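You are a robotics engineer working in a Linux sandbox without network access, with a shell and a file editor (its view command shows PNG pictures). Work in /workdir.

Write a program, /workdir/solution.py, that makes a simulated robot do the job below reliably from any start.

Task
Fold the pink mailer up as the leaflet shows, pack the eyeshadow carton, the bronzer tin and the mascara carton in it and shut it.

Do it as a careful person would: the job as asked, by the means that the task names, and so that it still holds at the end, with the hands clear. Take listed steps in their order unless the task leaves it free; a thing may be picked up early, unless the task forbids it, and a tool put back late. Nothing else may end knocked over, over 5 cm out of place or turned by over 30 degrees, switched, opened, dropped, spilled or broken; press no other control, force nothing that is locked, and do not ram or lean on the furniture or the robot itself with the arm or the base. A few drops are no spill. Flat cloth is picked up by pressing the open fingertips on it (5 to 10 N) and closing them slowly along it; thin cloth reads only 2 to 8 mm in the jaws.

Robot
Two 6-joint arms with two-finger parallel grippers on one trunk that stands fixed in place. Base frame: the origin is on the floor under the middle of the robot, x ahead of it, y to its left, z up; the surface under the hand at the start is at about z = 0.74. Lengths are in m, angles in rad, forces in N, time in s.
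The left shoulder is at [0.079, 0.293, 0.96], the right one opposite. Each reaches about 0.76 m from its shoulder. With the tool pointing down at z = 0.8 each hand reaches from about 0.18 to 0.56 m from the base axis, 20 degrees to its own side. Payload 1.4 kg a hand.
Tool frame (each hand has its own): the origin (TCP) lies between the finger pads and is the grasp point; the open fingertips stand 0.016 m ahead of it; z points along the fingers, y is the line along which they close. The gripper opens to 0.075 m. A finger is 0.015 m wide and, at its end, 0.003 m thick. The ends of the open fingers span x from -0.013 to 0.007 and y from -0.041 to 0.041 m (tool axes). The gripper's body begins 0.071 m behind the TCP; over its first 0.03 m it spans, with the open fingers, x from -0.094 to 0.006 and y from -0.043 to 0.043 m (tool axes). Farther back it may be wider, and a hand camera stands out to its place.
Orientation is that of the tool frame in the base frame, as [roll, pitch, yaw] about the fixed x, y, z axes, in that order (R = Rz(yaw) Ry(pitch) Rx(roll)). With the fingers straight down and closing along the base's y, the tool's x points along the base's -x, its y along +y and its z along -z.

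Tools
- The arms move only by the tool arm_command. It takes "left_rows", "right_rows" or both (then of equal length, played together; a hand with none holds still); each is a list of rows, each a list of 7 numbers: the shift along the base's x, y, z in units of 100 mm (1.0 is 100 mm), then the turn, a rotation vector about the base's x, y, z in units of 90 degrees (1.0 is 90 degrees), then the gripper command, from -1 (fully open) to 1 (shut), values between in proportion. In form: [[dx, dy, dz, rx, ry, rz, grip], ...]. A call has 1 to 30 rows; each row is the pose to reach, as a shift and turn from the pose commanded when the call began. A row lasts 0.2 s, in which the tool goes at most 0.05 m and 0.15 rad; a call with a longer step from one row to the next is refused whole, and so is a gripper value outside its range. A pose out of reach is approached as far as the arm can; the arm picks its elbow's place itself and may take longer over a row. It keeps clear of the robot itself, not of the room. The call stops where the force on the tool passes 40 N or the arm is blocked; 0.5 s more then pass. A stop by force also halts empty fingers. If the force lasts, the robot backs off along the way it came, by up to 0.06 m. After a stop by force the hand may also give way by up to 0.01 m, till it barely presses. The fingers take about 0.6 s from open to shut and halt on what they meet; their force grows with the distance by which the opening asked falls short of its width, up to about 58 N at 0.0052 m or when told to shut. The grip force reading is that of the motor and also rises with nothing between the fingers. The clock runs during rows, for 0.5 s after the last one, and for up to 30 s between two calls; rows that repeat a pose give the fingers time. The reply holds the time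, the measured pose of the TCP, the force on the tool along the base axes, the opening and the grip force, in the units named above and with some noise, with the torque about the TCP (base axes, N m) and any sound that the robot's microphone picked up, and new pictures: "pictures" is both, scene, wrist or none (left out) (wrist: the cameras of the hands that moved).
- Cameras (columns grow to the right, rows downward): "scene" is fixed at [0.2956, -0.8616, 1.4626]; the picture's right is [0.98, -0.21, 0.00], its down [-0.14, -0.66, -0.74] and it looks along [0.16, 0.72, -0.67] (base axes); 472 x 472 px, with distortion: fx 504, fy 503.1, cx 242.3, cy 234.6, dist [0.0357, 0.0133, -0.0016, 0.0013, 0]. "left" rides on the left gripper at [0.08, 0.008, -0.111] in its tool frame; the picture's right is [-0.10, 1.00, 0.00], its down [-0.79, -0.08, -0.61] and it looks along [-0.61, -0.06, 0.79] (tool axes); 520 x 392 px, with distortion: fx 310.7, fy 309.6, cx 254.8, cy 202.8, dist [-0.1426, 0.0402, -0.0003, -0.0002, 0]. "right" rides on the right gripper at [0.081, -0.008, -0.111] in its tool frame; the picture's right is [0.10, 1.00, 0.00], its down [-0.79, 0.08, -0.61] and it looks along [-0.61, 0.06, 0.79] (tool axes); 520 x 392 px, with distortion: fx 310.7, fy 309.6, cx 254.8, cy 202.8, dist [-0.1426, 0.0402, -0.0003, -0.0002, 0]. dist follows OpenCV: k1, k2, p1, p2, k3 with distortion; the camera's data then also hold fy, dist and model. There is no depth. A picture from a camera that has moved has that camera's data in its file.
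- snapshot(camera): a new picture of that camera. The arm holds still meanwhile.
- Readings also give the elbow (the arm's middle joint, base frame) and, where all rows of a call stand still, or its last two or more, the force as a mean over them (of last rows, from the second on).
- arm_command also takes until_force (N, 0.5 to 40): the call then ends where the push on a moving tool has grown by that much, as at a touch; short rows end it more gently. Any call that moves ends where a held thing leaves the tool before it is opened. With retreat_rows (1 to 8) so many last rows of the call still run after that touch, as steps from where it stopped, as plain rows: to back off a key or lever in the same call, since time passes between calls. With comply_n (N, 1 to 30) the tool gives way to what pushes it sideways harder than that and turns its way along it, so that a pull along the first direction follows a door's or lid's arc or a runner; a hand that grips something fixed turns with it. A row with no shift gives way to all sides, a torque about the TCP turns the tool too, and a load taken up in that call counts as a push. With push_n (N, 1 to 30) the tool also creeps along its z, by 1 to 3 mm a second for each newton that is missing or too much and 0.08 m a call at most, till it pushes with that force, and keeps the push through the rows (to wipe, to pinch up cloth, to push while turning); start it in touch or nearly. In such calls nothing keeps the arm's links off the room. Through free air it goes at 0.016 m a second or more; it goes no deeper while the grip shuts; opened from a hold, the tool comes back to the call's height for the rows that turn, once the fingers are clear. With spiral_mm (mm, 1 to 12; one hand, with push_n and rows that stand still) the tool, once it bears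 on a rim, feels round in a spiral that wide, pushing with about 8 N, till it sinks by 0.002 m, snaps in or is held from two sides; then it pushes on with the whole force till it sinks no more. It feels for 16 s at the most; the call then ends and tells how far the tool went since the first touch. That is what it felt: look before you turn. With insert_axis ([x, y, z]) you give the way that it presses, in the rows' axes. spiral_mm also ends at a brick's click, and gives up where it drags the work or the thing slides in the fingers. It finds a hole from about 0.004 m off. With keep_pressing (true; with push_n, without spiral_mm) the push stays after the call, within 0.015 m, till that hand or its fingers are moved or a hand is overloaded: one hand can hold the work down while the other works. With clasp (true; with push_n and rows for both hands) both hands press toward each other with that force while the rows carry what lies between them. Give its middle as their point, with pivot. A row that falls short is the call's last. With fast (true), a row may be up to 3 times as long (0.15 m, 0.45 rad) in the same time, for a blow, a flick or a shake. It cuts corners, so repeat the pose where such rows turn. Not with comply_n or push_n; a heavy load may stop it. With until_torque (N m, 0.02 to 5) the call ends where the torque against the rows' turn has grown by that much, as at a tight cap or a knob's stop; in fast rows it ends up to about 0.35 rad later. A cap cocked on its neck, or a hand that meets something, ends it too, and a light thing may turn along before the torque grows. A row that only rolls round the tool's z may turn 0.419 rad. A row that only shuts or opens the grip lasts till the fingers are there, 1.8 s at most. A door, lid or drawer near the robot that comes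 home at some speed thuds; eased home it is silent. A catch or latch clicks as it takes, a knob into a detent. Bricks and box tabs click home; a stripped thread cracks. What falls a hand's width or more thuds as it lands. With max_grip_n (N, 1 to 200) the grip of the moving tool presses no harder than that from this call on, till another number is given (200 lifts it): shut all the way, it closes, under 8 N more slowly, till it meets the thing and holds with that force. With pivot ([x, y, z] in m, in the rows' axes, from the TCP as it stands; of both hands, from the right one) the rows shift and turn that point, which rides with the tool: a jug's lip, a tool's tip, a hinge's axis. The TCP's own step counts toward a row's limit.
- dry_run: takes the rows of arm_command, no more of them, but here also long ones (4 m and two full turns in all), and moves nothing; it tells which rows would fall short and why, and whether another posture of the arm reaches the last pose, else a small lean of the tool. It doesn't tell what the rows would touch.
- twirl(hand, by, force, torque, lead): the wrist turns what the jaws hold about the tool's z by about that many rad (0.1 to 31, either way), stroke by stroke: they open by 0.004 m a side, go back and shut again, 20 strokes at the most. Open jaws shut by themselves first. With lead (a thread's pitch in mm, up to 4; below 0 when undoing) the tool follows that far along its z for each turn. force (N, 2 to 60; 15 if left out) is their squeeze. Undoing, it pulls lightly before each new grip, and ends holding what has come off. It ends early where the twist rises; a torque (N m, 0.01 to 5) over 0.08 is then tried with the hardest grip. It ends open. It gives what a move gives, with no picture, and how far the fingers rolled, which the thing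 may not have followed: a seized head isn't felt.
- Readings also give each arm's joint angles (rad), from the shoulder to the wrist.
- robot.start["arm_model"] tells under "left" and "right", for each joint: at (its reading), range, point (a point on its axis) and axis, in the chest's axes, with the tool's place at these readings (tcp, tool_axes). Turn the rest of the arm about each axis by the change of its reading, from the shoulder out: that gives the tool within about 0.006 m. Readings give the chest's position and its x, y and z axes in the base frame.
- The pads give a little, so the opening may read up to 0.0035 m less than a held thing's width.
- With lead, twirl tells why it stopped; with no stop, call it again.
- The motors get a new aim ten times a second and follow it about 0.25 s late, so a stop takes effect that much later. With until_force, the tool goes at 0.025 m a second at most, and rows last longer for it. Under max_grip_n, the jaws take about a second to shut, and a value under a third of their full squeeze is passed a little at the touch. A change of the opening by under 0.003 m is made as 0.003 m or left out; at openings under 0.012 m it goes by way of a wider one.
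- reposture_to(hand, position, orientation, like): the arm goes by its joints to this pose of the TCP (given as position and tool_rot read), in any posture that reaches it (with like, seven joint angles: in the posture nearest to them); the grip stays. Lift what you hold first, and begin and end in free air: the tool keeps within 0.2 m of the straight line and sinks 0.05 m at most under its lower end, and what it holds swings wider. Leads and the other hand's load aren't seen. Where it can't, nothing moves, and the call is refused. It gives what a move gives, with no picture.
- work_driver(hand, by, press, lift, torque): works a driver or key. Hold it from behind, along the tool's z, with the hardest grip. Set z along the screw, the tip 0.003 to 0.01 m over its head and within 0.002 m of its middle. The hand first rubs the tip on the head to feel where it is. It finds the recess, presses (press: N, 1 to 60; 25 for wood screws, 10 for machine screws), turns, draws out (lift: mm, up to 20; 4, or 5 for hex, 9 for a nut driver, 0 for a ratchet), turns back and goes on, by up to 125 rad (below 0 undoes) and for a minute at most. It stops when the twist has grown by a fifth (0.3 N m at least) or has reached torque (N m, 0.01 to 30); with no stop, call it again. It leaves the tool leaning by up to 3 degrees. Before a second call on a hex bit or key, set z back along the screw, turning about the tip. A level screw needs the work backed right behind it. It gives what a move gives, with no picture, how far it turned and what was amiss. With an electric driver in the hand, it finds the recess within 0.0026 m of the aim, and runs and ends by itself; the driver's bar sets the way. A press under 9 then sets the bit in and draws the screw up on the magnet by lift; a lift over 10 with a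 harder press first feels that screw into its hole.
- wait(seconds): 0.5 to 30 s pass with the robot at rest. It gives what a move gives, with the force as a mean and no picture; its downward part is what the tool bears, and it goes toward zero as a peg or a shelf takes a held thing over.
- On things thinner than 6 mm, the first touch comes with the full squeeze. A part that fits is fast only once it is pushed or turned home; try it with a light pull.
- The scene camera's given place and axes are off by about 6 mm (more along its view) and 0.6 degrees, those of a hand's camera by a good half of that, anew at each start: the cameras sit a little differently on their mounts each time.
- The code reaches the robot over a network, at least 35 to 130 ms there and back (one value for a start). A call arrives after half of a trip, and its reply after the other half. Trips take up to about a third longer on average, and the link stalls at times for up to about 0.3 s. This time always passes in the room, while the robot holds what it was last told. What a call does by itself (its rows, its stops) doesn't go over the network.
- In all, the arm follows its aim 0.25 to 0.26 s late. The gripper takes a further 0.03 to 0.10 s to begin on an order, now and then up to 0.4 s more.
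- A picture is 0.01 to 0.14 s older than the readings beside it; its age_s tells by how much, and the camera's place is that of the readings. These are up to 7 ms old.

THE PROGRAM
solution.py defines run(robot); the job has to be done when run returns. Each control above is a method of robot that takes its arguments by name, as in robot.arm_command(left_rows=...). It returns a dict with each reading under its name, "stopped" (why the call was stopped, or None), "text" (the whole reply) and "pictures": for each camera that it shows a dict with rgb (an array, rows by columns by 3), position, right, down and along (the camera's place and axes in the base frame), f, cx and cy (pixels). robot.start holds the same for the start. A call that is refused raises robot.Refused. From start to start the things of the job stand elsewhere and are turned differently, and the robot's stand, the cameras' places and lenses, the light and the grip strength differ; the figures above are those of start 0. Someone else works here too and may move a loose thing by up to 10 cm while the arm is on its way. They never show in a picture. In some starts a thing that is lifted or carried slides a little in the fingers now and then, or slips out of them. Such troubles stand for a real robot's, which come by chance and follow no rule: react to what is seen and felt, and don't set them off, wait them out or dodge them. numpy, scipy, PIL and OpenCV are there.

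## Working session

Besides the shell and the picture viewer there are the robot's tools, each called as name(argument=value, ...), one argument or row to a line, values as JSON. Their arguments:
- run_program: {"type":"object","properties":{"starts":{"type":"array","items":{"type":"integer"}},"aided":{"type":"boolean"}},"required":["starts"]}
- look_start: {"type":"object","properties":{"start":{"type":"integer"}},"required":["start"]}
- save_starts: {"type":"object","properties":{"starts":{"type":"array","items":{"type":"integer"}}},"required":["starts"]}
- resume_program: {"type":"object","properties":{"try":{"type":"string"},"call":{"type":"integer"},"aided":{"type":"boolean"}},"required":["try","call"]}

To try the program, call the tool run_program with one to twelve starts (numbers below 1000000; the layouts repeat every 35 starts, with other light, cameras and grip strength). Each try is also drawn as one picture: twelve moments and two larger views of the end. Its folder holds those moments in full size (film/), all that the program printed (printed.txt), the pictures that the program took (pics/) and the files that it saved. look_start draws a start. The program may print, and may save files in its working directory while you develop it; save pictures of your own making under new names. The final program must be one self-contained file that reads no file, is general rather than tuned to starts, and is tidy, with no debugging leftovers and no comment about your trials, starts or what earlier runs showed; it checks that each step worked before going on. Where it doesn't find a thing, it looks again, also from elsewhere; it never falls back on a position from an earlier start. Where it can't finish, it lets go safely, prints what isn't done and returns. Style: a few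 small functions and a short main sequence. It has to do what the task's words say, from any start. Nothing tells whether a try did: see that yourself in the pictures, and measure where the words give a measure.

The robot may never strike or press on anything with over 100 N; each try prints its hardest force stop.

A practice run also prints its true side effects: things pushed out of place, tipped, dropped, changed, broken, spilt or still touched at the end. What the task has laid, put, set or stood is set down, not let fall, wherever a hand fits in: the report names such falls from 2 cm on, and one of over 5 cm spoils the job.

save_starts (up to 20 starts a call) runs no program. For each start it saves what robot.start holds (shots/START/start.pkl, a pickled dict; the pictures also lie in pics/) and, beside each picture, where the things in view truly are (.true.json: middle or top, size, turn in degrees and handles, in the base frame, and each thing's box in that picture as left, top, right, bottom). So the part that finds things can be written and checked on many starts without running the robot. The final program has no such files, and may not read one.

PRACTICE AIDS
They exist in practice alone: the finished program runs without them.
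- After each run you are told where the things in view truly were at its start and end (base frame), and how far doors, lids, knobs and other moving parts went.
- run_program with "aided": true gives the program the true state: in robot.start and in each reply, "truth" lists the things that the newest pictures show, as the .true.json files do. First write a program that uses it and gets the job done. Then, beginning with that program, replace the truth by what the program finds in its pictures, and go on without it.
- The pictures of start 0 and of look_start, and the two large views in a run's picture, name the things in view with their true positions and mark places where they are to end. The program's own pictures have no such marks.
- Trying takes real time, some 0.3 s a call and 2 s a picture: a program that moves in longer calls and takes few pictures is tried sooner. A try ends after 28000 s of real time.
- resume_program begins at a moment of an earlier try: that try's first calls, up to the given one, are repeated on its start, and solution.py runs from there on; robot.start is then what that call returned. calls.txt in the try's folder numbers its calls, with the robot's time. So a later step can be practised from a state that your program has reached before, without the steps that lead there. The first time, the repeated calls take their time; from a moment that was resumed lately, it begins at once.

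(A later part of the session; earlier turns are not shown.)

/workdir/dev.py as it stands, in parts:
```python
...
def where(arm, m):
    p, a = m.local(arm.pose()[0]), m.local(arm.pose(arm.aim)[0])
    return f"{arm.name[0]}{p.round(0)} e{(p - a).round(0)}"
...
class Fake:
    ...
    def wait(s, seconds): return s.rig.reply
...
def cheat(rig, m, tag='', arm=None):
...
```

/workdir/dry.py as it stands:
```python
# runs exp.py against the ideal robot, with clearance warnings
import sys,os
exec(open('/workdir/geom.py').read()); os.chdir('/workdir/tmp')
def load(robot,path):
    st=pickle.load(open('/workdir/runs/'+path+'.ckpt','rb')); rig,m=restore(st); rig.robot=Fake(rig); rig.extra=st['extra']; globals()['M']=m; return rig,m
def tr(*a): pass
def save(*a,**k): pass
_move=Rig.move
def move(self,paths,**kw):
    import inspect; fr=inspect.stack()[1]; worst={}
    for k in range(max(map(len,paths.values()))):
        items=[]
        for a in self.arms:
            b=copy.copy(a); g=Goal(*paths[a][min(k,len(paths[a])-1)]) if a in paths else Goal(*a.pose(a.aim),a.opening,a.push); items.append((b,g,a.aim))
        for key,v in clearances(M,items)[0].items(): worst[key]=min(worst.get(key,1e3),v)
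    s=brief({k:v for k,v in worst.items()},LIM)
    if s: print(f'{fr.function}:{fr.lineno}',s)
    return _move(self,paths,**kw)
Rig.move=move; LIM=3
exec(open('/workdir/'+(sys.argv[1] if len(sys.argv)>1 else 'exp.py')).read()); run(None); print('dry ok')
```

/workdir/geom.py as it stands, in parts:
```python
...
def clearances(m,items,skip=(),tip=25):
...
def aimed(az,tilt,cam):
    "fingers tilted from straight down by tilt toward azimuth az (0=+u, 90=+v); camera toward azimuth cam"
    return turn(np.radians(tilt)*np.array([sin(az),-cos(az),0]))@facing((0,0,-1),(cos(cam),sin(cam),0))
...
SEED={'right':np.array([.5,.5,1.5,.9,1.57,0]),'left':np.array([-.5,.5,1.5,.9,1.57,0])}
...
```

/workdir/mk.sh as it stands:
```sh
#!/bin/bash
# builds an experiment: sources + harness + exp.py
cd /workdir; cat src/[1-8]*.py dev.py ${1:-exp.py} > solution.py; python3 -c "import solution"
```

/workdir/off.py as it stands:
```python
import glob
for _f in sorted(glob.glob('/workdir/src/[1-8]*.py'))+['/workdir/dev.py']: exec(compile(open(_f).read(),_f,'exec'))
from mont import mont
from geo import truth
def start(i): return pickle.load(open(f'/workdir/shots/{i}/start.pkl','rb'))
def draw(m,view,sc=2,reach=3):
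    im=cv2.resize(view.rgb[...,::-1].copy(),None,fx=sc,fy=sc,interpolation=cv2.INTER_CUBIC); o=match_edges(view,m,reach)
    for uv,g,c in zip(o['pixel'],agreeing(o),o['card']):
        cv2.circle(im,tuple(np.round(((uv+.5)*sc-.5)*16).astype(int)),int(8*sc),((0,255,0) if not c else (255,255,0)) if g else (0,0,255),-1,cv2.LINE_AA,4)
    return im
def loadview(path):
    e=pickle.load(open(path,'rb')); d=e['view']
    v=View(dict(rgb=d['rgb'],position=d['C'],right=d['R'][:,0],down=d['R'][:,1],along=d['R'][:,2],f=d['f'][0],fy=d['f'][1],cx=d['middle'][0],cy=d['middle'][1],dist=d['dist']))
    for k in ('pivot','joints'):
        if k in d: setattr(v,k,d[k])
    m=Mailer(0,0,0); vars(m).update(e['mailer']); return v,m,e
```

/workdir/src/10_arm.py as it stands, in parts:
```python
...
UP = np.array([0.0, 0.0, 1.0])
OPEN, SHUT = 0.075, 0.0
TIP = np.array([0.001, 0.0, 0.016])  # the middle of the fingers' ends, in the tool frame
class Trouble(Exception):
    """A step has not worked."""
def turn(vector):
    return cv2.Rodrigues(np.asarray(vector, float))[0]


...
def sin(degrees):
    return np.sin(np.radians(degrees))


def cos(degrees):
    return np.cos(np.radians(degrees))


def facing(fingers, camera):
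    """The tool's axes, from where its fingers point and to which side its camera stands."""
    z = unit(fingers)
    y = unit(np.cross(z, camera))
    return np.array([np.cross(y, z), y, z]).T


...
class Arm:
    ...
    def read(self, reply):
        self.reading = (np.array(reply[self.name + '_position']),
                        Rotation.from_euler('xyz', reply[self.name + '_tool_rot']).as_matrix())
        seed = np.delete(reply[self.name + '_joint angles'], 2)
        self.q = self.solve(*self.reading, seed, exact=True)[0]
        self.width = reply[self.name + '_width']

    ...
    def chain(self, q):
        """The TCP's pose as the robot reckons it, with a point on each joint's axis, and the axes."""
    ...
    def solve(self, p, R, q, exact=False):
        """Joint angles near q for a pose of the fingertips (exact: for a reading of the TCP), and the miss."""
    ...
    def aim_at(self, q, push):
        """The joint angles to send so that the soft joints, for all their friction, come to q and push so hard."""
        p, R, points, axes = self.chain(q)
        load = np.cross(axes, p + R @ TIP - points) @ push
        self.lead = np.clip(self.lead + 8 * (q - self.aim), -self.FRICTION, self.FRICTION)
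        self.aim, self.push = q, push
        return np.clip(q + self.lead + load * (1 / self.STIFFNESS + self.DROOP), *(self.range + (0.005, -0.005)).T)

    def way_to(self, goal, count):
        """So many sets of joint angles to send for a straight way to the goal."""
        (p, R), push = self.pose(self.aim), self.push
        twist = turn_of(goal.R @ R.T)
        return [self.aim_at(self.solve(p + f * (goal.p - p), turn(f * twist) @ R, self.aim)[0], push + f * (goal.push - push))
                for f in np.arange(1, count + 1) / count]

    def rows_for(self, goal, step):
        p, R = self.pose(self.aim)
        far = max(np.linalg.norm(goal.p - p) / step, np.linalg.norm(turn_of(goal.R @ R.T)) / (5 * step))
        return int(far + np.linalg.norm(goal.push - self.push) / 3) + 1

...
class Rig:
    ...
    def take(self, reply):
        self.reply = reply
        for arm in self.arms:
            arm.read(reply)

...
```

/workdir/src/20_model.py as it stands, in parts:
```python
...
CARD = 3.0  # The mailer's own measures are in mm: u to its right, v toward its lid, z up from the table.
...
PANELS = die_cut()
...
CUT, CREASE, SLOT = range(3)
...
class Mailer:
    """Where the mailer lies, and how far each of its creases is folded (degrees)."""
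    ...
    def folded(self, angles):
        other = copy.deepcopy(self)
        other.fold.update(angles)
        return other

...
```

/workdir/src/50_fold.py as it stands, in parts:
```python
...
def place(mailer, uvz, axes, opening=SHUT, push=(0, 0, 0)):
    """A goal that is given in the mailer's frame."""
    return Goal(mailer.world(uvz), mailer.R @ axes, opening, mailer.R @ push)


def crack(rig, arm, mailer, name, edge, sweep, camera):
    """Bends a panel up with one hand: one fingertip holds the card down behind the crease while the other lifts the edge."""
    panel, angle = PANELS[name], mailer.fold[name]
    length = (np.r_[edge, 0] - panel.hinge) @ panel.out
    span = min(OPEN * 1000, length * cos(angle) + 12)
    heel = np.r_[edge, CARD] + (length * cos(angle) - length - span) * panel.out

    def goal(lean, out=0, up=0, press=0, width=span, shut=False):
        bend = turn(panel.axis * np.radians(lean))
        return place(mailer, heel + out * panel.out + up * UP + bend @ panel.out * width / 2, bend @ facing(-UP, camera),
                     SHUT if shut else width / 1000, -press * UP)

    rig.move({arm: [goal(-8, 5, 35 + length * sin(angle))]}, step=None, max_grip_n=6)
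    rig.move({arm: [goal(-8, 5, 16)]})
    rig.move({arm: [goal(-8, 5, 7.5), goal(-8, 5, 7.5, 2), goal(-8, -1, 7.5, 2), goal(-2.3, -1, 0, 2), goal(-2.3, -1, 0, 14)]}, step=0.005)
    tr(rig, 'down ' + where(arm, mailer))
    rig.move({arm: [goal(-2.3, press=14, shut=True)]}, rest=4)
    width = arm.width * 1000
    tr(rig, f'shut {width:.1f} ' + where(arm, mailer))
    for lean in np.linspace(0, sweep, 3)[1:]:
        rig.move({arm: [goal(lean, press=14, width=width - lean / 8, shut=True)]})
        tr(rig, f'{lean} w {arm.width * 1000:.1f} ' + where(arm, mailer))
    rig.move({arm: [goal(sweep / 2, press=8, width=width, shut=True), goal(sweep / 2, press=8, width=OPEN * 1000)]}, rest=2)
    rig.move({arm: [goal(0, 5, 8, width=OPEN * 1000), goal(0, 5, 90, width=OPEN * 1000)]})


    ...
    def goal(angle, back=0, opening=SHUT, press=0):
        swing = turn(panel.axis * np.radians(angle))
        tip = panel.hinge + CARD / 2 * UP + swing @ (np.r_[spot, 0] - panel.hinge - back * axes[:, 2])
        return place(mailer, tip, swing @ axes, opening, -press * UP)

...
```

resume_program(
  try="021_start19",
  call=68,
  aided=true,
)

```text
start 19: the program ran to its end; ended at 272 s after 37 calls; force stops 0; side effects: gift front is still touched; picture: runs/022_start19/film.png
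truly, at the start (base frame, m): pink mailer middle [0.379, -0.035, 0.741], turned -87.0 degrees; eyeshadow carton middle [0.289, 0.272, 0.748], turned 73.0 degrees; pink mailer inside top [0.383, -0.035, 0.743], turned -87.0 degrees; bronzer tin middle [0.4, 0.297, 0.748], turned -75.0 degrees; mascara carton middle [0.331, -0.357, 0.749], turned -54.0 degrees; pink mailer right front ear middle [0.295, -0.16, 0.741], turned to -0.0 degrees (shut 90.0, open 0.0); pink mailer left front ear middle [0.283, 0.08, 0.741], turned to -0.0 degrees (shut 90.0, open 0.0); pink mailer left wall top middle [0.37, 0.137, 0.741], turned to 0.0 degrees (shut 90.0, open 0.0); pink mailer left outer wall middle [0.372, 0.099, 0.741], turned to -0.0 degrees (shut 90.0, open 0.0); pink mailer left inner wall middle [0.368, 0.176, 0.741], turned to 0.0 degrees (shut 90.0, open 0.0); pink mailer right outer wall middle [0.386, -0.169, 0.741], turned to -0.0 degrees (shut 90.0, open 0.0); pink mailer front wall middle [0.288, -0.04, 0.741], turned to 0.0 degrees (shut 90.0, open 0.0); pink mailer right wall top middle [0.388, -0.208, 0.741], turned to 0.0 degrees (shut 90.0, open 0.0); pink mailer right inner wall middle [0.39, -0.246, 0.741], turned to 0.0 degrees (shut 90.0, open 0.0); pink mailer left back ear middle [0.464, 0.089, 0.741], turned to 0.0 degrees (shut 90.0, open 0.0); pink mailer right back ear middle [0.476, -0.15, 0.741], turned to 0.0 degrees (shut 90.0, open 0.0)
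truly, at the end (base frame, m): pink mailer middle [0.38, -0.03, 0.742], turned -89.0 degrees; eyeshadow carton middle [0.289, 0.272, 0.748], turned 73.0 degrees; pink mailer inside top [0.384, -0.029, 0.743], turned -89.0 degrees; bronzer tin middle [0.4, 0.304, 0.748], turned -72.0 degrees; mascara carton middle [0.331, -0.357, 0.749], turned -54.0 degrees; pink mailer front wall middle [0.309, -0.031, 0.774], turned to 65.7 degrees (shut 90.0, open 0.0); pink mailer right front ear middle [0.312, -0.151, 0.773], turned to 0.0 degrees (shut 90.0, open 0.0); pink mailer right outer wall middle [0.383, -0.164, 0.742], turned to 0.0 degrees (shut 90.0, open 0.0); pink mailer left front ear middle [0.307, 0.089, 0.773], turned to 1.4 degrees (shut 90.0, open 0.0); pink mailer right wall top middle [0.384, -0.202, 0.742], turned to 0.0 degrees (shut 90.0, open 0.0); pink mailer back wall middle [0.472, -0.027, 0.742], turned to -0.1 degrees (shut 90.0, open 0.0); pink mailer left outer wall middle [0.376, 0.104, 0.742], turned to 0.3 degrees (shut 90.0, open 0.0); pink mailer right back ear middle [0.473, -0.148, 0.742], turned to 0.1 degrees (shut 90.0, open 0.0); pink mailer right inner wall middle [0.385, -0.241, 0.742], turned to 0.0 degrees (shut 90.0, open 0.0); pink mailer left wall top middle [0.375, 0.143, 0.742], turned to 0.6 degrees (shut 90.0, open 0.0); pink mailer left back ear middle [0.467, 0.093, 0.742], turned to 1.3 degrees (shut 90.0, open 0.0)
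truly, parts that move: pink mailer right front ear turns from 90 (shut) to 0 (open) degrees: -0 at the start, -0 to -0 on the way, 0 at the end; pink mailer left front ear turns from 90 (shut) to 0 (open) degrees: -0 at the start, -0 to 1.4 on the way, 1.4 at the end; pink mailer left wall top turns from 90 (shut) to 0 (open) degrees: 0 at the start, 0 to 0.6 on the way, 0.6 at the end; pink mailer left outer wall turns from 90 (shut) to 0 (open) degrees: -0 at the start, -0 to 2.3 on the way, 0.3 at the end; pink mailer left inner wall turns from 90 (shut) to 0 (open) degrees: 0 at the start, 0 to 0.3 on the way, 0.3 at the end; pink mailer right outer wall turns from 90 (shut) to 0 (open) degrees: -0 at the start, -0 to 0.2 on the way, 0 at the end; pink mailer front wall turns from 90 (shut) to 0 (open) degrees: 0 at the start, 0 to 110.9 on the way, 65.7 at the end; pink mailer right wall top turns from 90 (shut) to 0 (open) degrees: 0 at the start, 0 to 0 on the way, 0 at the end
down r[ 37. -89.   1.] e[ 2. -7. -1.] 0.386,-0.033,0.742 y-87.0 t0 FW=24
shut 66.9 r[ 37. -85.   0.] e[ 0. -3. -1.] 0.386,-0.033,0.742 y-87.0 t0 FW=24
19.0 w 62.7 r[ 37. -85.  13.] e[ 2. -8. -0.] 0.387,-0.032,0.742 y-87.0 t0 FW=46
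38.0 w 58.2 r[ 37. -79.  25.] e[ 2. -8.  3.] 0.387,-0.032,0.741 y-87.0 t0 FW=67
== crack 0.389,-0.032,0.742 y-87.0 t0 FW=33
in r[ 37. -90.  13.] e[ 2. -5.  5.] 0.389,-0.032,0.742 y-87.0 t0 FW=33
shut 2.7 r[ 34. -67.  24.] e[-1.  2.  1.] 0.389,-0.035,0.744 y-87.0 t3 BW=2 FW=56
over 90 2.7 r[ 36. -59.  22.] e[ 1. -2. -4.] 0.388,-0.036,0.742 y-87.0 t0 FW=89
released 0.393,-0.037,0.742 y-87.0 t0 FW=43
== later 0.393,-0.037,0.742 y-87.0 t0 FW=43
over 110 2.1 r[ 33. -40.  24.] e[-2.  8. -1.] 0.402,-0.034,0.741 y-87.0 t0 FW=108
released 0.394,-0.035,0.742 y-87.0 t0 FW=53
== later 0.394,-0.035,0.742 y-87.0 t0 FW=53
over 110 2.7 r[ 35. -46.  22.] e[-0.  2. -3.] 0.397,-0.032,0.742 y-87.0 t0 FW=109
dwelt 0.397,-0.032,0.741 y-87.0 t0 FW=109
released 0.391,-0.032,0.742 y-87.0 t0 FW=64
== later 0.391,-0.032,0.742 y-87.0 t0 FW=64
IK right 78mm 17deg [ 0.34  -0.07   0.761] [ 0.62  1.42  0.49  1.51  1.21 -1.11]
over 130 2.7 r[-40.  56.  32.] e[-36.  36.  40.] 0.471,0.034,0.742 y-83.0 t0 FW=111
released 0.380,-0.030,0.742 y-89.0 t0 FW=66 LBE=1 LFE=1
== later 0.380,-0.030,0.742 y-89.0 t0 FW=66 LBE=1 LFE=1
```

```bash
cd /workdir
python3 - <<'EOF'
import re
s=open('/workdir/src/10_arm.py').read()
old=s[s.index("        return [self.aim_at(self.solve("):s.index("    def rows_for")]
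new='''        way = []
        for f in np.arange(1, count + 1) / count:
            q, miss = self.solve(p + f * (goal.p - p), turn(f * twist) @ R, self.aim)
            if miss > 0.012:
                raise Trouble(f"a pose is out of the {self.name} arm's reach")
            way.append(self.aim_at(q, push + f * (goal.push - push)))
        return way

'''
open('/workdir/src/10_arm.py','w').write(s.replace(old,new))
EOF
cat > exp.py <<'EOF'
def run(robot):
    rig, m = load(robot, '021_start19/front')
    L, a = rig.arms
    panel=PANELS['front']; th=m.fold['front']
    RH=facing((.25,0,-1),(-1,0,0)); hold=np.array([-55,30,3])
    def push(angle,F=0,along=0,r=52,gap=0):
        lean=np.interp(angle,(20,70,170),(15,25,5)); R=facing((-.2,sin(lean),-cos(lean)),(1,0,0)); w=turn(panel.axis*np.radians(angle))
        off=np.interp(angle,(20,75),(25,0))
        tip=panel.hinge+(50,0,1.5)+w@(panel.out*np.interp(angle,(20,75),(63,r))-UP*(3.5+off+gap)); f=w@(UP*F-panel.out*along); tip[2]=max(tip[2],5)
        return place(m,tip,R,SHUT,f), place(m,hold,RH,SHUT,np.r_[-.5*f[:2],-16])
    def go(gs,**k): rig.move({a:[g[0] for g in gs],L:[g[1] for g in gs]},**k)
    g=push(th,gap=0)[0]; back=m.R@[0,-.008,0]
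    rig.move({L:[place(m,hold+50*UP,RH)],a:[(g.p+back+.07*UP,g.R)]},step=None,max_grip_n=30)
    rig.move({L:[place(m,hold,RH),place(m,hold,RH,SHUT,-16*UP)],a:[(g.p+back,g.R),g]},step=.01); tr(rig,where(a,m))
    go([push(th,2,2),push(35,3,3),push(50,3.5,2)]); tr(rig,where(a,m))
    go([push(70,4,0),push(90,4.5)]); tr(rig,where(a,m)); last=90
    for top,dwell in ((110,0),(110,0),(110,10),(110,30),(110,30),(140,0),(170,0),(170,10)):
        go([push(x,4.5) for x in np.linspace(last,top,5)[1:]]); tr(rig,f'over {top} {where(a,m)} {(force(a)@m.R).round(1)}')
        if dwell: rig.take(rig.robot.wait(seconds=dwell)); tr(rig,f'dwelt {dwell} {(force(a)@m.R).round(1)}')
        last=50 if top<120 else 65
        go([push(x,f) for x,f in zip(np.linspace(top,last,5)[1:],(3,2,0,0))]); tr(rig,'   released')
    rig.take(rig.robot.wait(seconds=30)); tr(rig,'later'); save(rig,m,'end')
EOF
python3 dry.py | grep -v front= ; ./mk.sh
```

```text
go:11 hands=-10
go:11 hands=-20Traceback (most recent call last):
  File "/workdir/dry.py", line 20, in <module>
    exec(open('/workdir/'+(sys.argv[1] if len(sys.argv)>1 else 'exp.py')).read()); run(None); print('dry ok')
                                                                                   ~~~^^^^^^
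  File "<string>", line 18, in run
NameError: name 'force' is not defined
```

resume_program(
  try="021_start19",
  call=68,
  aided=true,
)

```text
start 19: the program crashed; ended at 177 s after 5 calls; force stops 0; side effects: gift is still touched; gift front is still touched; picture: runs/023_start19/film.png
truly, at the start (base frame, m): pink mailer middle [0.379, -0.035, 0.741], turned -87.0 degrees; eyeshadow carton middle [0.289, 0.272, 0.748], turned 73.0 degrees; pink mailer inside top [0.383, -0.035, 0.743], turned -87.0 degrees; bronzer tin middle [0.4, 0.297, 0.748], turned -75.0 degrees; mascara carton middle [0.331, -0.357, 0.749], turned -54.0 degrees; pink mailer right front ear middle [0.295, -0.16, 0.741], turned to -0.0 degrees (shut 90.0, open 0.0); pink mailer left front ear middle [0.283, 0.08, 0.741], turned to -0.0 degrees (shut 90.0, open 0.0); pink mailer left wall top middle [0.37, 0.137, 0.741], turned to 0.0 degrees (shut 90.0, open 0.0); pink mailer left outer wall middle [0.372, 0.099, 0.741], turned to -0.0 degrees (shut 90.0, open 0.0); pink mailer left inner wall middle [0.368, 0.176, 0.741], turned to 0.0 degrees (shut 90.0, open 0.0); pink mailer right outer wall middle [0.386, -0.169, 0.741], turned to -0.0 degrees (shut 90.0, open 0.0); pink mailer front wall middle [0.288, -0.04, 0.741], turned to 0.0 degrees (shut 90.0, open 0.0); pink mailer right wall top middle [0.388, -0.208, 0.741], turned to 0.0 degrees (shut 90.0, open 0.0); pink mailer right inner wall middle [0.39, -0.246, 0.741], turned to 0.0 degrees (shut 90.0, open 0.0); pink mailer left back ear middle [0.464, 0.089, 0.741], turned to 0.0 degrees (shut 90.0, open 0.0); pink mailer right back ear middle [0.476, -0.15, 0.741], turned to 0.0 degrees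 (shut 90.0, open 0.0)
truly, at the end (base frame, m): pink mailer middle [0.389, -0.034, 0.741], turned -85.0 degrees; eyeshadow carton middle [0.289, 0.272, 0.748], turned 73.0 degrees; pink mailer inside top [0.393, -0.034, 0.743], turned -85.0 degrees; bronzer tin middle [0.4, 0.297, 0.748], turned -75.0 degrees; pink mailer front wall middle [0.34, -0.039, 0.776], turned to 100.9 degrees (shut 90.0, open 0.0); pink mailer right front ear middle [0.35, -0.159, 0.775], turned to 0.0 degrees (shut 90.0, open 0.0); pink mailer left outer wall middle [0.377, 0.099, 0.742], turned to 0.0 degrees (shut 90.0, open 0.0); pink mailer left back ear middle [0.468, 0.094, 0.742], turned to 0.0 degrees (shut 90.0, open 0.0); pink mailer back wall middle [0.481, -0.026, 0.741], turned to 0.0 degrees (shut 90.0, open 0.0); pink mailer left front ear middle [0.328, 0.081, 0.775], turned to 0.0 degrees (shut 90.0, open 0.0); pink mailer left wall top middle [0.373, 0.138, 0.742], turned to -0.0 degrees (shut 90.0, open 0.0); pink mailer right outer wall middle [0.401, -0.168, 0.742], turned to 0.0 degrees (shut 90.0, open 0.0); pink mailer right wall top middle [0.405, -0.207, 0.742], turned to -0.0 degrees (shut 90.0, open 0.0); pink mailer left inner wall middle [0.37, 0.176, 0.742], turned to -0.0 degrees (shut 90.0, open 0.0); pink mailer left lid wing middle [0.56, 0.095, 0.742], turned to 0.0 degrees (shut 90.0, open 0.0); pink mailer lid middle [0.571, -0.018, 0.742], turned to -0.0 degrees (shut 90.0, open 0.0)
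truly, parts that move: pink mailer right front ear turns from 90 (shut) to 0 (open) degrees: -0 at the start, -0 to -0 on the way, 0 at the end; pink mailer left front ear turns from 90 (shut) to 0 (open) degrees: -0 at the start, -0 to -0 on the way, 0 at the end; pink mailer left wall top turns from 90 (shut) to 0 (open) degrees: 0 at the start, 0 to 0 on the way, -0 at the end; pink mailer left outer wall turns from 90 (shut) to 0 (open) degrees: -0 at the start, -0 to 0.1 on the way, 0 at the end; pink mailer left inner wall turns from 90 (shut) to 0 (open) degrees: 0 at the start, 0 to 0 on the way, -0 at the end; pink mailer right outer wall turns from 90 (shut) to 0 (open) degrees: -0 at the start, -0 to 0.2 on the way, 0 at the end; pink mailer front wall turns from 90 (shut) to 0 (open) degrees: 0 at the start, 0 to 100.9 on the way, 100.9 at the end; pink mailer right wall top turns from 90 (shut) to 0 (open) degrees: 0 at the start, 0 to 0 on the way, -0 at the end
r[  51. -126.    3.] e[ 1. -1. -2.] 0.386,-0.033,0.741 y-87.0 t0 FW=24
r[ 48. -93.  40.] e[-2. 12.  4.] 0.386,-0.033,0.741 y-87.0 t0 FW=57
r[ 52. -57.  53.] e[ 2.  3. -0.] 0.389,-0.034,0.741 y-85.0 t0 FW=88
Traceback (most recent call last):
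  File "solution.py", line 812, in run
    go([push(x,4.5) for x in np.linspace(last,top,5)[1:]]); tr(rig,f'over {top} {where(a,m)} {(force(a)@m.R).round(1)}')
    ~~^^^^^^^^^^^^^^^^^^^^^^^^^^^^^^^^^^^^^^^^^^^^^^^^^^^^
  File "solution.py", line 805, in go
    def go(gs,**k): rig.move({a:[g[0] for g in gs],L:[g[1] for g in gs]},**k)
                    ~~~~~~~~^^^^^^^^^^^^^^^^^^^^^^^^^^^^^^^^^^^^^^^^^^^^^^^^^
  File "solution.py", line 210, in move
    self.play({arm: each[first:first + 30] for arm, each in rows.items()},
    ~~~~~~~~~^^^^^^^^^^^^^^^^^^^^^^^^^^^^^^^^^^^^^^^^^^^^^^^^^^^^^^^^^^^^^
  File "solution.py", line 228, in play
    raise Trouble(fault)
<run_path>.Trouble: right hand out of reach, approached as far as the arm can: row 4 (row 4: the arm would meet the other arm; short by 0.007 m and 0.035 rad)
```

```bash
cd /workdir && cat >> dev.py <<'EOF'
def force(a):
    p,R,P,A=a.chain(a.q); J=np.cross(A,p+R@TIP-P); W=1/(a.FRICTION*a.STIFFNESS)
    return np.linalg.lstsq(J*W[:,None],(a.sent-a.q)/a.FRICTION,rcond=None)[0]
EOF
sed -i 's/RH=facing((.25,0,-1),(-1,0,0)); hold=np.array(\[-55,30,3\])/RH=facing((.4,0,-1),(0,1,0)); hold=np.array([-60,30,3])/; s/facing((-.2,sin(lean)/facing((-.45,sin(lean)/; s/panel.hinge+(50,0,1.5)/panel.hinge+(55,0,1.5)/' exp.py; python3 dry.py | grep -v front= ; ./mk.sh
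```

```text
run:13 l:lim=-205Traceback (most recent call last):
  File "/workdir/dry.py", line 20, in <module>
    exec(open('/workdir/'+(sys.argv[1] if len(sys.argv)>1 else 'exp.py')).read()); run(None); print('dry ok')
                                                                                   ~~~^^^^^^
  File "<string>", line 13, in run
  File "/workdir/dry.py", line 18, in move
    return _move(self,paths,**kw)
  File "/workdir/src/10_arm.py", line 202, in move
    for knots in zip(*(arm.way_to(goal, count) for arm, goal in goals.items())):
                 ~~~^^^^^^^^^^^^^^^^^^^^^^^^^^^^^^^^^^^^^^^^^^^^^^^^^^^^^^^^^^^
  File "/workdir/src/10_arm.py", line 202, in <genexpr>
    for knots in zip(*(arm.way_to(goal, count) for arm, goal in goals.items())):
                       ~~~~~~~~~~^^^^^^^^^^^^^
  File "/workdir/dev.py", line 75, in way_checked
    out = _way(self, goal, count); p, R = self.pose(self.aim); e = np.linalg.norm(p - goal.p); an = np.degrees(np.linalg.norm(turn_of(R @ goal.R.T)))
  File "/workdir/src/10_arm.py", line 164, in way_to
    raise Trouble(f"a pose is out of the {self.name} arm's reach")
Trouble: a pose is out of the left arm's reach
```

```bash
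cd /workdir && sed -i 's/RH=facing((.4,0,-1),(0,1,0))/RH=facing((.4,-.1,-1),(-1,.5,0))/' exp.py; python3 dry.py 2>&1| grep -v front= | tail -20; ./mk.sh; python3 -c "
exec(open('geom.py').read()); print(RA.range.round(2).tolist(), RA.points.round(3).tolist())"
```

```text
go:11 hands=-13
go:11 hands=-13
dry ok
[[-2.58, 3.02], [-1.54, 2.06], [0.03, 3.05], [-1.54, 1.54], [0.03, 3.11], [-2.06, 2.06]] [[0.06, -0.3, 0.919], [0.077, -0.29, 0.96], [0.13, -0.26, 1.217], [0.348, -0.136, 1.194], [0.382, -0.116, 1.12], [0.348, -0.135, 1.084]]
```

```bash
cd /workdir && sed -i 's/RH=facing((.4,-.1,-1),(-1,.5,0))/RH=facing((.4,0,-1),(-.2,-1,0))/' exp.py; python3 dry.py 2>&1| tail -20; ./mk.sh
```

```text
run:14 r:front=1
go:11 r:front=1
dry ok
```

resume_program(
  try="021_start19",
  call=68,
  aided=true,
)

```text
start 19: the program ran to its end; ended at 324 s after 25 calls; force stops 0; side effects: gift is still touched; picture: runs/024_start19/film.png
truly, at the start (base frame, m): pink mailer middle [0.379, -0.035, 0.741], turned -87.0 degrees; eyeshadow carton middle [0.289, 0.272, 0.748], turned 73.0 degrees; pink mailer inside top [0.383, -0.035, 0.743], turned -87.0 degrees; bronzer tin middle [0.4, 0.297, 0.748], turned -75.0 degrees; mascara carton middle [0.331, -0.357, 0.749], turned -54.0 degrees; pink mailer right front ear middle [0.295, -0.16, 0.741], turned to -0.0 degrees (shut 90.0, open 0.0); pink mailer left front ear middle [0.283, 0.08, 0.741], turned to -0.0 degrees (shut 90.0, open 0.0); pink mailer left wall top middle [0.37, 0.137, 0.741], turned to 0.0 degrees (shut 90.0, open 0.0); pink mailer left outer wall middle [0.372, 0.099, 0.741], turned to -0.0 degrees (shut 90.0, open 0.0); pink mailer left inner wall middle [0.368, 0.176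, 0.741], turned to 0.0 degrees (shut 90.0, open 0.0); pink mailer right outer wall middle [0.386, -0.169, 0.741], turned to -0.0 degrees (shut 90.0, open 0.0); pink mailer front wall middle [0.288, -0.04, 0.741], turned to 0.0 degrees (shut 90.0, open 0.0); pink mailer right wall top middle [0.388, -0.208, 0.741], turned to 0.0 degrees (shut 90.0, open 0.0); pink mailer right inner wall middle [0.39, -0.246, 0.741], turned to 0.0 degrees (shut 90.0, open 0.0); pink mailer left back ear middle [0.464, 0.089, 0.741], turned to 0.0 degrees (shut 90.0, open 0.0); pink mailer right back ear middle [0.476, -0.15, 0.741], turned to 0.0 degrees (shut 90.0, open 0.0)
truly, at the end (base frame, m): pink mailer middle [0.39, -0.035, 0.741], turned -84.0 degrees; eyeshadow carton middle [0.289, 0.272, 0.748], turned 73.0 degrees; pink mailer inside top [0.393, -0.034, 0.743], turned -84.0 degrees; bronzer tin middle [0.4, 0.297, 0.748], turned -75.0 degrees; pink mailer right front ear middle [0.332, -0.155, 0.777], turned to -39.3 degrees (shut 90.0, open 0.0); pink mailer left outer wall middle [0.376, 0.099, 0.742], turned to 0.0 degrees (shut 90.0, open 0.0); pink mailer front wall middle [0.336, -0.04, 0.777], turned to 94.6 degrees (shut 90.0, open 0.0); pink mailer left back ear middle [0.467, 0.094, 0.742], turned to 0.0 degrees (shut 90.0, open 0.0); pink mailer back wall middle [0.481, -0.025, 0.741], turned to 0.0 degrees (shut 90.0, open 0.0); pink mailer left front ear middle [0.309, 0.072, 0.777], turned to -39.3 degrees (shut 90.0, open 0.0); pink mailer left wall top middle [0.372, 0.137, 0.742], turned to -0.0 degrees (shut 90.0, open 0.0); pink mailer right outer wall middle [0.403, -0.168, 0.742], turned to 0.0 degrees (shut 90.0, open 0.0); pink mailer left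 inner wall middle [0.368, 0.175, 0.742], turned to -0.0 degrees (shut 90.0, open 0.0); pink mailer left lid wing middle [0.559, 0.097, 0.741], turned to 0.0 degrees (shut 90.0, open 0.0); pink mailer right wall top middle [0.407, -0.206, 0.742], turned to -0.0 degrees (shut 90.0, open 0.0); pink mailer lid middle [0.571, -0.016, 0.741], turned to -0.0 degrees (shut 90.0, open 0.0)
truly, parts that move: pink mailer right front ear turns from 90 (shut) to 0 (open) degrees: -0 at the start, -70.3 to -0 on the way, -39.3 at the end; pink mailer left front ear turns from 90 (shut) to 0 (open) degrees: -0 at the start, -70.3 to -0 on the way, -39.3 at the end; pink mailer left wall top turns from 90 (shut) to 0 (open) degrees: 0 at the start, 0 to 0 on the way, -0 at the end; pink mailer left outer wall turns from 90 (shut) to 0 (open) degrees: -0 at the start, -0 to 0.1 on the way, 0 at the end; pink mailer left inner wall turns from 90 (shut) to 0 (open) degrees: 0 at the start, 0 to 0 on the way, -0 at the end; pink mailer right outer wall turns from 90 (shut) to 0 (open) degrees: -0 at the start, -0 to 0.2 on the way, 0 at the end; pink mailer front wall turns from 90 (shut) to 0 (open) degrees: 0 at the start, 0 to 158.7 on the way, 94.6 at the end; pink mailer right wall top turns from 90 (shut) to 0 (open) degrees: 0 at the start, 0 to 0 on the way, -0 at the end
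r[  56. -128.    2.] e[ 1. -3. -3.] 0.386,-0.033,0.741 y-87.0 t0 FW=24
r[ 54. -91.  42.] e[-1. 13.  6.] 0.386,-0.033,0.741 y-87.0 t0 FW=59
r[ 58. -53.  55.] e[3. 7. 1.] 0.390,-0.034,0.741 y-84.0 t0 FW=90
over 110 r[ 57. -35.  52.] e[2. 7. 0.] [ 0.2  2.2 -0.5] 0.390,-0.034,0.741 y-84.0 t0 FW=111
   released 0.390,-0.034,0.741 y-84.0 t0 FW=54
over 110 r[ 50. -29.  59.] e[-5. 13.  7.] [ 0.   3.2 -3.1] 0.390,-0.034,0.741 y-84.0 t0 FW=114
   released 0.390,-0.034,0.741 y-84.0 t0 FW=58
over 110 r[ 49. -29.  58.] e[-6. 13.  7.] [ 0.5  2.4 -2.3] 0.390,-0.034,0.741 y-84.0 t0 FW=114
dwelt 10 [ 0.4  2.6 -2.4] 0.390,-0.034,0.741 y-84.0 t0 FW=114
   released 0.390,-0.034,0.741 y-84.0 t0 FW=67
over 110 r[ 49. -27.  59.] e[-6. 15.  8.] [ 0.2  2.6 -2.4] 0.390,-0.034,0.741 y-84.0 t0 FW=116
dwelt 30 [ 0.1  2.8 -2.6] 0.390,-0.034,0.741 y-84.0 t0 FW=116
   released 0.390,-0.034,0.741 y-84.0 t0 FW=68
over 110 r[ 50. -27.  58.] e[-5. 15.  7.] [ 0.9  1.3 -0.5] 0.390,-0.034,0.741 y-84.0 t0 FW=116
dwelt 30 [ 0.7  1.4 -0.6] 0.390,-0.034,0.741 y-84.0 t0 FW=117
   released 0.390,-0.034,0.741 y-84.0 t0 FW=69
over 140 r[51. -8. 45.] e[-4. 11.  8.] [ 0.   1.7 -4.6] 0.390,-0.034,0.741 y-84.0 t0 FW=137 LFE=-3 RFE=-3
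   released 0.390,-0.035,0.741 y-84.0 t0 FW=73 LFE=-1 RFE=-1
over 170 r[50. -6. 35.] e[-5. -0. 21.] [ -3.3   4.8 -17. ] 0.390,-0.035,0.741 y-84.0 t0 FW=145 LFE=-20 RFE=-20
   released 0.390,-0.035,0.741 y-84.0 t0 FW=79 LFE=-9 RFE=-9
over 170 r[50. -1. 35.] e[-5.  5. 21.] [ -3.7   4.7 -17.6] 0.390,-0.035,0.741 y-84.0 t0 FW=148 LFE=-29 RFE=-29
dwelt 10 [ -1.7   2.3 -11.4] 0.390,-0.034,0.741 y-84.0 t0 FW=159 LFE=-70 RFE=-70
   released 0.390,-0.034,0.741 y-84.0 t0 FW=95 LFE=-39 RFE=-39
later 0.390,-0.035,0.741 y-84.0 t0 FW=95 LFE=-39 RFE=-39
[ckpt end call 93 t=324]
```

```bash
cd /workdir
cat > tmp/x.py <<'EOF'
exec(open('/workdir/geom.py').read())
panel=PANELS['back']
for xc in (.345,.385):
  for inpl in (30,45,60):
    for camsign in (1,-1):
      out=[];q=SEED['right']
      for th in (90,70,55,45,35,90,110,125,140,150):
        m=Mailer(xc,0,-90).folded({'back':th,'front':0}); sw=turn(panel.axis*np.radians(th))
        f=np.array([-sin(inpl),-cos(inpl),0]); axes=facing(f,camsign*np.array([-cos(inpl),sin(inpl),0]))
        g=place(m,panel.hinge+sw@(np.array([115,38,0]))+1.5*UP,sw@axes,.003)
        c,(q,)=clearances(m,[(RA,g,q if th!=90 else SEED['right'])],skip=('right back ear',)); k=min(c,key=c.get); out.append(f'{th}:{k[2:]}{c[k]:.0f}')
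      print(xc,inpl,camsign,' '.join(out))
EOF
python3 tmp/x.py
```

```text
0.345 30 1 90:flap-1 70:flap-1 55:flap-1 45:lim-200 35:lim-376 90:flap-1 110:flap-1 125:flap-1 140:flap-1 150:lim-365
0.345 30 -1 90:lid-1 70:lid-1 55:lim-56 45:lim-345 35:lim-484 90:lid-1 110:lid-1 125:lid-1 140:plat-12 150:lim-265
0.345 45 1 90:RW6 70:RW6 55:table6 45:table-4 35:lim-300 90:RW6 110:RW6 125:RIW-1 140:table-8 150:lim-202
0.345 45 -1 90:RW-1 70:RW-1 55:RW-1 45:lim-366 35:lim-424 90:RW-1 110:RW-1 125:RW-1 140:lim-16 150:lim-542
0.345 60 1 90:RIW-1 70:table-11 55:table-21 45:table-26 35:lim-61 90:RIW-1 110:table-11 125:table-21 140:table-29 150:table-40
0.345 60 -1 90:RW-1 70:RW-1 55:table-3 45:lim-33 35:lim-410 90:RW-1 110:RW-1 125:table-3 140:lim-70 150:lim-494
0.385 30 1 90:flap-1 70:flap-1 55:lim-109 45:lim-312 35:lim-450 90:flap-1 110:flap-1 125:flap-1 140:flap-1 150:lim-112
0.385 30 -1 90:lid-1 70:lid-1 55:lim-350 45:lim-413 35:lim-495 90:lid-1 110:lid-1 125:lid-1 140:lid-1 150:lim-89
0.385 45 1 90:RW6 70:RW6 55:table6 45:lim-353 35:lim-484 90:RW6 110:RW6 125:RIW-1 140:table-8 150:lim-21
0.385 45 -1 90:RW-1 70:RW-1 55:lim-178 45:lim-390 35:lim-468 90:RW-1 110:RW-1 125:RW-1 140:RW-1 150:lim-245
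0.385 60 1 90:RIW-1 70:table-11 55:table-21 45:lim-33 35:lim-365 90:RIW-1 110:table-11 125:table-21 140:table-29 150:table-33
0.385 60 -1 90:RW-1 70:RW-1 55:table-3 45:lim-213 35:lim-372 90:RW-1 110:RW-1 125:table-3 140:table-9 150:lim-210
```

```bash
cd /workdir
python3 - <<'EOF'
s=open('/workdir/src/50_fold.py').read()
s=s[:s.index('def crack')]+'''def aimed(azimuth, tilt, camera):
    """Axes with the fingers tilted from straight down toward an azimuth (0 is u, 90 is v), the camera toward another."""
    return turn(np.radians(tilt) * np.array([sin(azimuth), -cos(azimuth), 0])) @ facing(-UP, (cos(camera), sin(camera), 0))


def crack(rig, arm, mailer, name, edge, axes, sweep, dwell=0):
    """Bends a panel up with one hand: one fingertip holds the card down behind the crease while the other lifts the edge."""
    panel, angle = PANELS[name], mailer.fold[name]
    length = (np.r_[edge, 0] - panel.hinge) @ panel.out
    heel = np.r_[edge, CARD] + (length * cos(angle) - length - 75) * panel.out

    def goal(lean, out=0, up=0, press=0, drag=0, width=None):
        swing = turn(panel.axis * np.radians(lean))
        return place(mailer, heel + out * panel.out + up * UP + swing @ panel.out * (width or 75) / 2, swing @ axes,
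                     SHUT if width else OPEN, -press * UP - drag * panel.out)

    rig.move({arm: [goal(-8, 4, 40 + length * sin(angle))]}, step=None, max_grip_n=6)
    rig.move({arm: [goal(-8, 4, 16)]})
    rig.move({arm: [goal(-8, 4, 7.5), goal(-8, 4, 7.5, 1.5), goal(-8, -2, 7.5, 1.5, 2.5), goal(-2.3, -2, 0, 3, 2.5), goal(-2.3, -2, 0, 14)]}, step=0.005, pictures='wrist')
    tr(rig, 'down ' + where(arm, mailer))
    rig.move({arm: [goal(-2.3, -2, press=14, width=75)]}, rest=5)
    width = arm.width * 1000
    tr(rig, f'shut {width:.1f} ' + where(arm, mailer))
    for lean in np.linspace(0, sweep, 3)[1:]:
        rig.move({arm: [goal(lean, press=14, width=width + 3)]}, pictures='wrist')
        tr(rig, f'{lean} w {arm.width * 1000:.1f} ' + where(arm, mailer))
    if dwell:
        rig.take(rig.robot.wait(seconds=dwell))
        tr(rig, 'dwelt')
    rig.move({arm: [goal(sweep / 2, press=8, width=width), goal(sweep / 2, press=8)]}, rest=2)
    rig.move({arm: [goal(0, 3, 8), goal(0, 3, 90)]})
'''
open('/workdir/src/50_fold.py','w').write(s)
EOF
cat > exp.py <<'EOF'
def run(robot):
    rig, m = load(robot, '021_start19/front')
    L, a = rig.arms
    crack(rig,a,m,'back',(119,123.3),aimed(0,0,180),40,5); cheat(rig,m,'ear')
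    if m.fold['back']<8:
        crack(rig,a,m,'right wing',(148.3,188),aimed(90,25,-90),32,5); cheat(rig,m,'wing')
    save(rig,m,'end')
EOF
python3 dry.py 2>&1| tail -20; ./mk.sh
```

```text
dry ok
```

resume_program(
  try="021_start19",
  call=68,
  aided=true,
)

```text
start 19: the program ran to its end; ended at 197 s after 10 calls; force stops 0; side effects: none; picture: runs/025_start19/film.png
truly, at the start (base frame, m): pink mailer middle [0.379, -0.035, 0.741], turned -87.0 degrees; eyeshadow carton middle [0.289, 0.272, 0.748], turned 73.0 degrees; pink mailer inside top [0.383, -0.035, 0.743], turned -87.0 degrees; bronzer tin middle [0.4, 0.297, 0.748], turned -75.0 degrees; mascara carton middle [0.331, -0.357, 0.749], turned -54.0 degrees; pink mailer right front ear middle [0.295, -0.16, 0.741], turned to -0.0 degrees (shut 90.0, open 0.0); pink mailer left front ear middle [0.283, 0.08, 0.741], turned to -0.0 degrees (shut 90.0, open 0.0); pink mailer left wall top middle [0.37, 0.137, 0.741], turned to 0.0 degrees (shut 90.0, open 0.0); pink mailer left outer wall middle [0.372, 0.099, 0.741], turned to -0.0 degrees (shut 90.0, open 0.0); pink mailer left inner wall middle [0.368, 0.176, 0.741], turned to 0.0 degrees (shut 90.0, open 0.0); pink mailer right outer wall middle [0.386, -0.169, 0.741], turned to -0.0 degrees (shut 90.0, open 0.0); pink mailer front wall middle [0.288, -0.04, 0.741], turned to 0.0 degrees (shut 90.0, open 0.0); pink mailer right wall top middle [0.388, -0.208, 0.741], turned to 0.0 degrees (shut 90.0, open 0.0); pink mailer right inner wall middle [0.39, -0.246, 0.741], turned to 0.0 degrees (shut 90.0, open 0.0); pink mailer left back ear middle [0.464, 0.089, 0.741], turned to 0.0 degrees (shut 90.0,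 open 0.0); pink mailer right back ear middle [0.476, -0.15, 0.741], turned to 0.0 degrees (shut 90.0, open 0.0)
truly, at the end (base frame, m): pink mailer middle [0.382, -0.029, 0.755], turned -90.0 degrees; eyeshadow carton middle [0.289, 0.272, 0.748], turned 73.0 degrees; pink mailer inside top [0.386, -0.029, 0.756], turned -90.0 degrees; bronzer tin middle [0.4, 0.297, 0.748], turned -75.0 degrees; mascara carton middle [0.331, -0.357, 0.749], turned -54.0 degrees; pink mailer right back ear middle [0.472, -0.149, 0.742], turned to 0.6 degrees (shut 90.0, open 0.0); pink mailer right outer wall middle [0.383, -0.163, 0.755], turned to -0.0 degrees (shut 90.0, open 0.0); pink mailer right lid wing middle [0.563, -0.142, 0.742], turned to 0.0 degrees (shut 90.0, open 0.0); pink mailer right wall top middle [0.383, -0.202, 0.755], turned to 0.2 degrees (shut 90.0, open 0.0); pink mailer right inner wall middle [0.383, -0.24, 0.756], turned to 0.1 degrees (shut 90.0, open 0.0); pink mailer back wall middle [0.473, -0.029, 0.742], turned to 14.0 degrees (shut 90.0, open 0.0); pink mailer lid middle [0.563, -0.028, 0.742], turned to -0.2 degrees (shut 90.0, open 0.0); pink mailer right front ear middle [0.301, -0.15, 0.79], turned to 0.0 degrees (shut 90.0, open 0.0); pink mailer front wall middle [0.299, -0.03, 0.791], turned to 23.8 degrees (shut 90.0, open 0.0); pink mailer tuck flap middle [0.65, -0.028, 0.742], turned to 0.0 degrees (shut 90.0, open 0.0); pink mailer left inner wall middle [0.381, 0.182, 0.755], turned to -0.0 degrees (shut 90.0, open 0.0)
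truly, parts that move: pink mailer right front ear turns from 90 (shut) to 0 (open) degrees: -0 at the start, -0 to -0 on the way, 0 at the end; pink mailer left front ear turns from 90 (shut) to 0 (open) degrees: -0 at the start, -0 to -0 on the way, 0 at the end; pink mailer left wall top turns from 90 (shut) to 0 (open) degrees: 0 at the start, 0 to 0 on the way, -0 at the end; pink mailer left outer wall turns from 90 (shut) to 0 (open) degrees: -0 at the start, -0 to 0.1 on the way, 0.1 at the end; pink mailer left inner wall turns from 90 (shut) to 0 (open) degrees: 0 at the start, 0 to 0 on the way, -0 at the end; pink mailer right outer wall turns from 90 (shut) to 0 (open) degrees: -0 at the start, -0 to 0.9 on the way, -0 at the end; pink mailer front wall turns from 90 (shut) to 0 (open) degrees: 0 at the start, 0 to 23.8 on the way, 23.8 at the end; pink mailer right wall top turns from 90 (shut) to 0 (open) degrees: 0 at the start, 0 to 0.2 on the way, 0.2 at the end
down r[119.  80.   1.] e[ 0. -3. -1.] 0.381,-0.030,0.742 y-88.0 t0 FW=24
shut 66.6 r[119.  83.   1.] e[ 0. -0. -1.] 0.381,-0.030,0.742 y-89.0 t0 FW=24
20.0 w 66.3 r[119.  80.  13.] e[-0. -1. -2.] 0.382,-0.029,0.742 y-89.0 t0 BW=17 FW=24 RBE=14
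40.0 w 63.3 r[119.  74.  24.] e[-0. -1. -2.] 0.381,-0.030,0.743 y-89.0 t1 BW=36 FW=24 RBE=13 ROW=1
dwelt 0.381,-0.030,0.743 y-89.0 t1 BW=36 FW=24 RBE=13 ROW=1
== ear 0.382,-0.029,0.755 y-90.0 t14 BW=14 FW=24
[ckpt end call 78 t=197]
```

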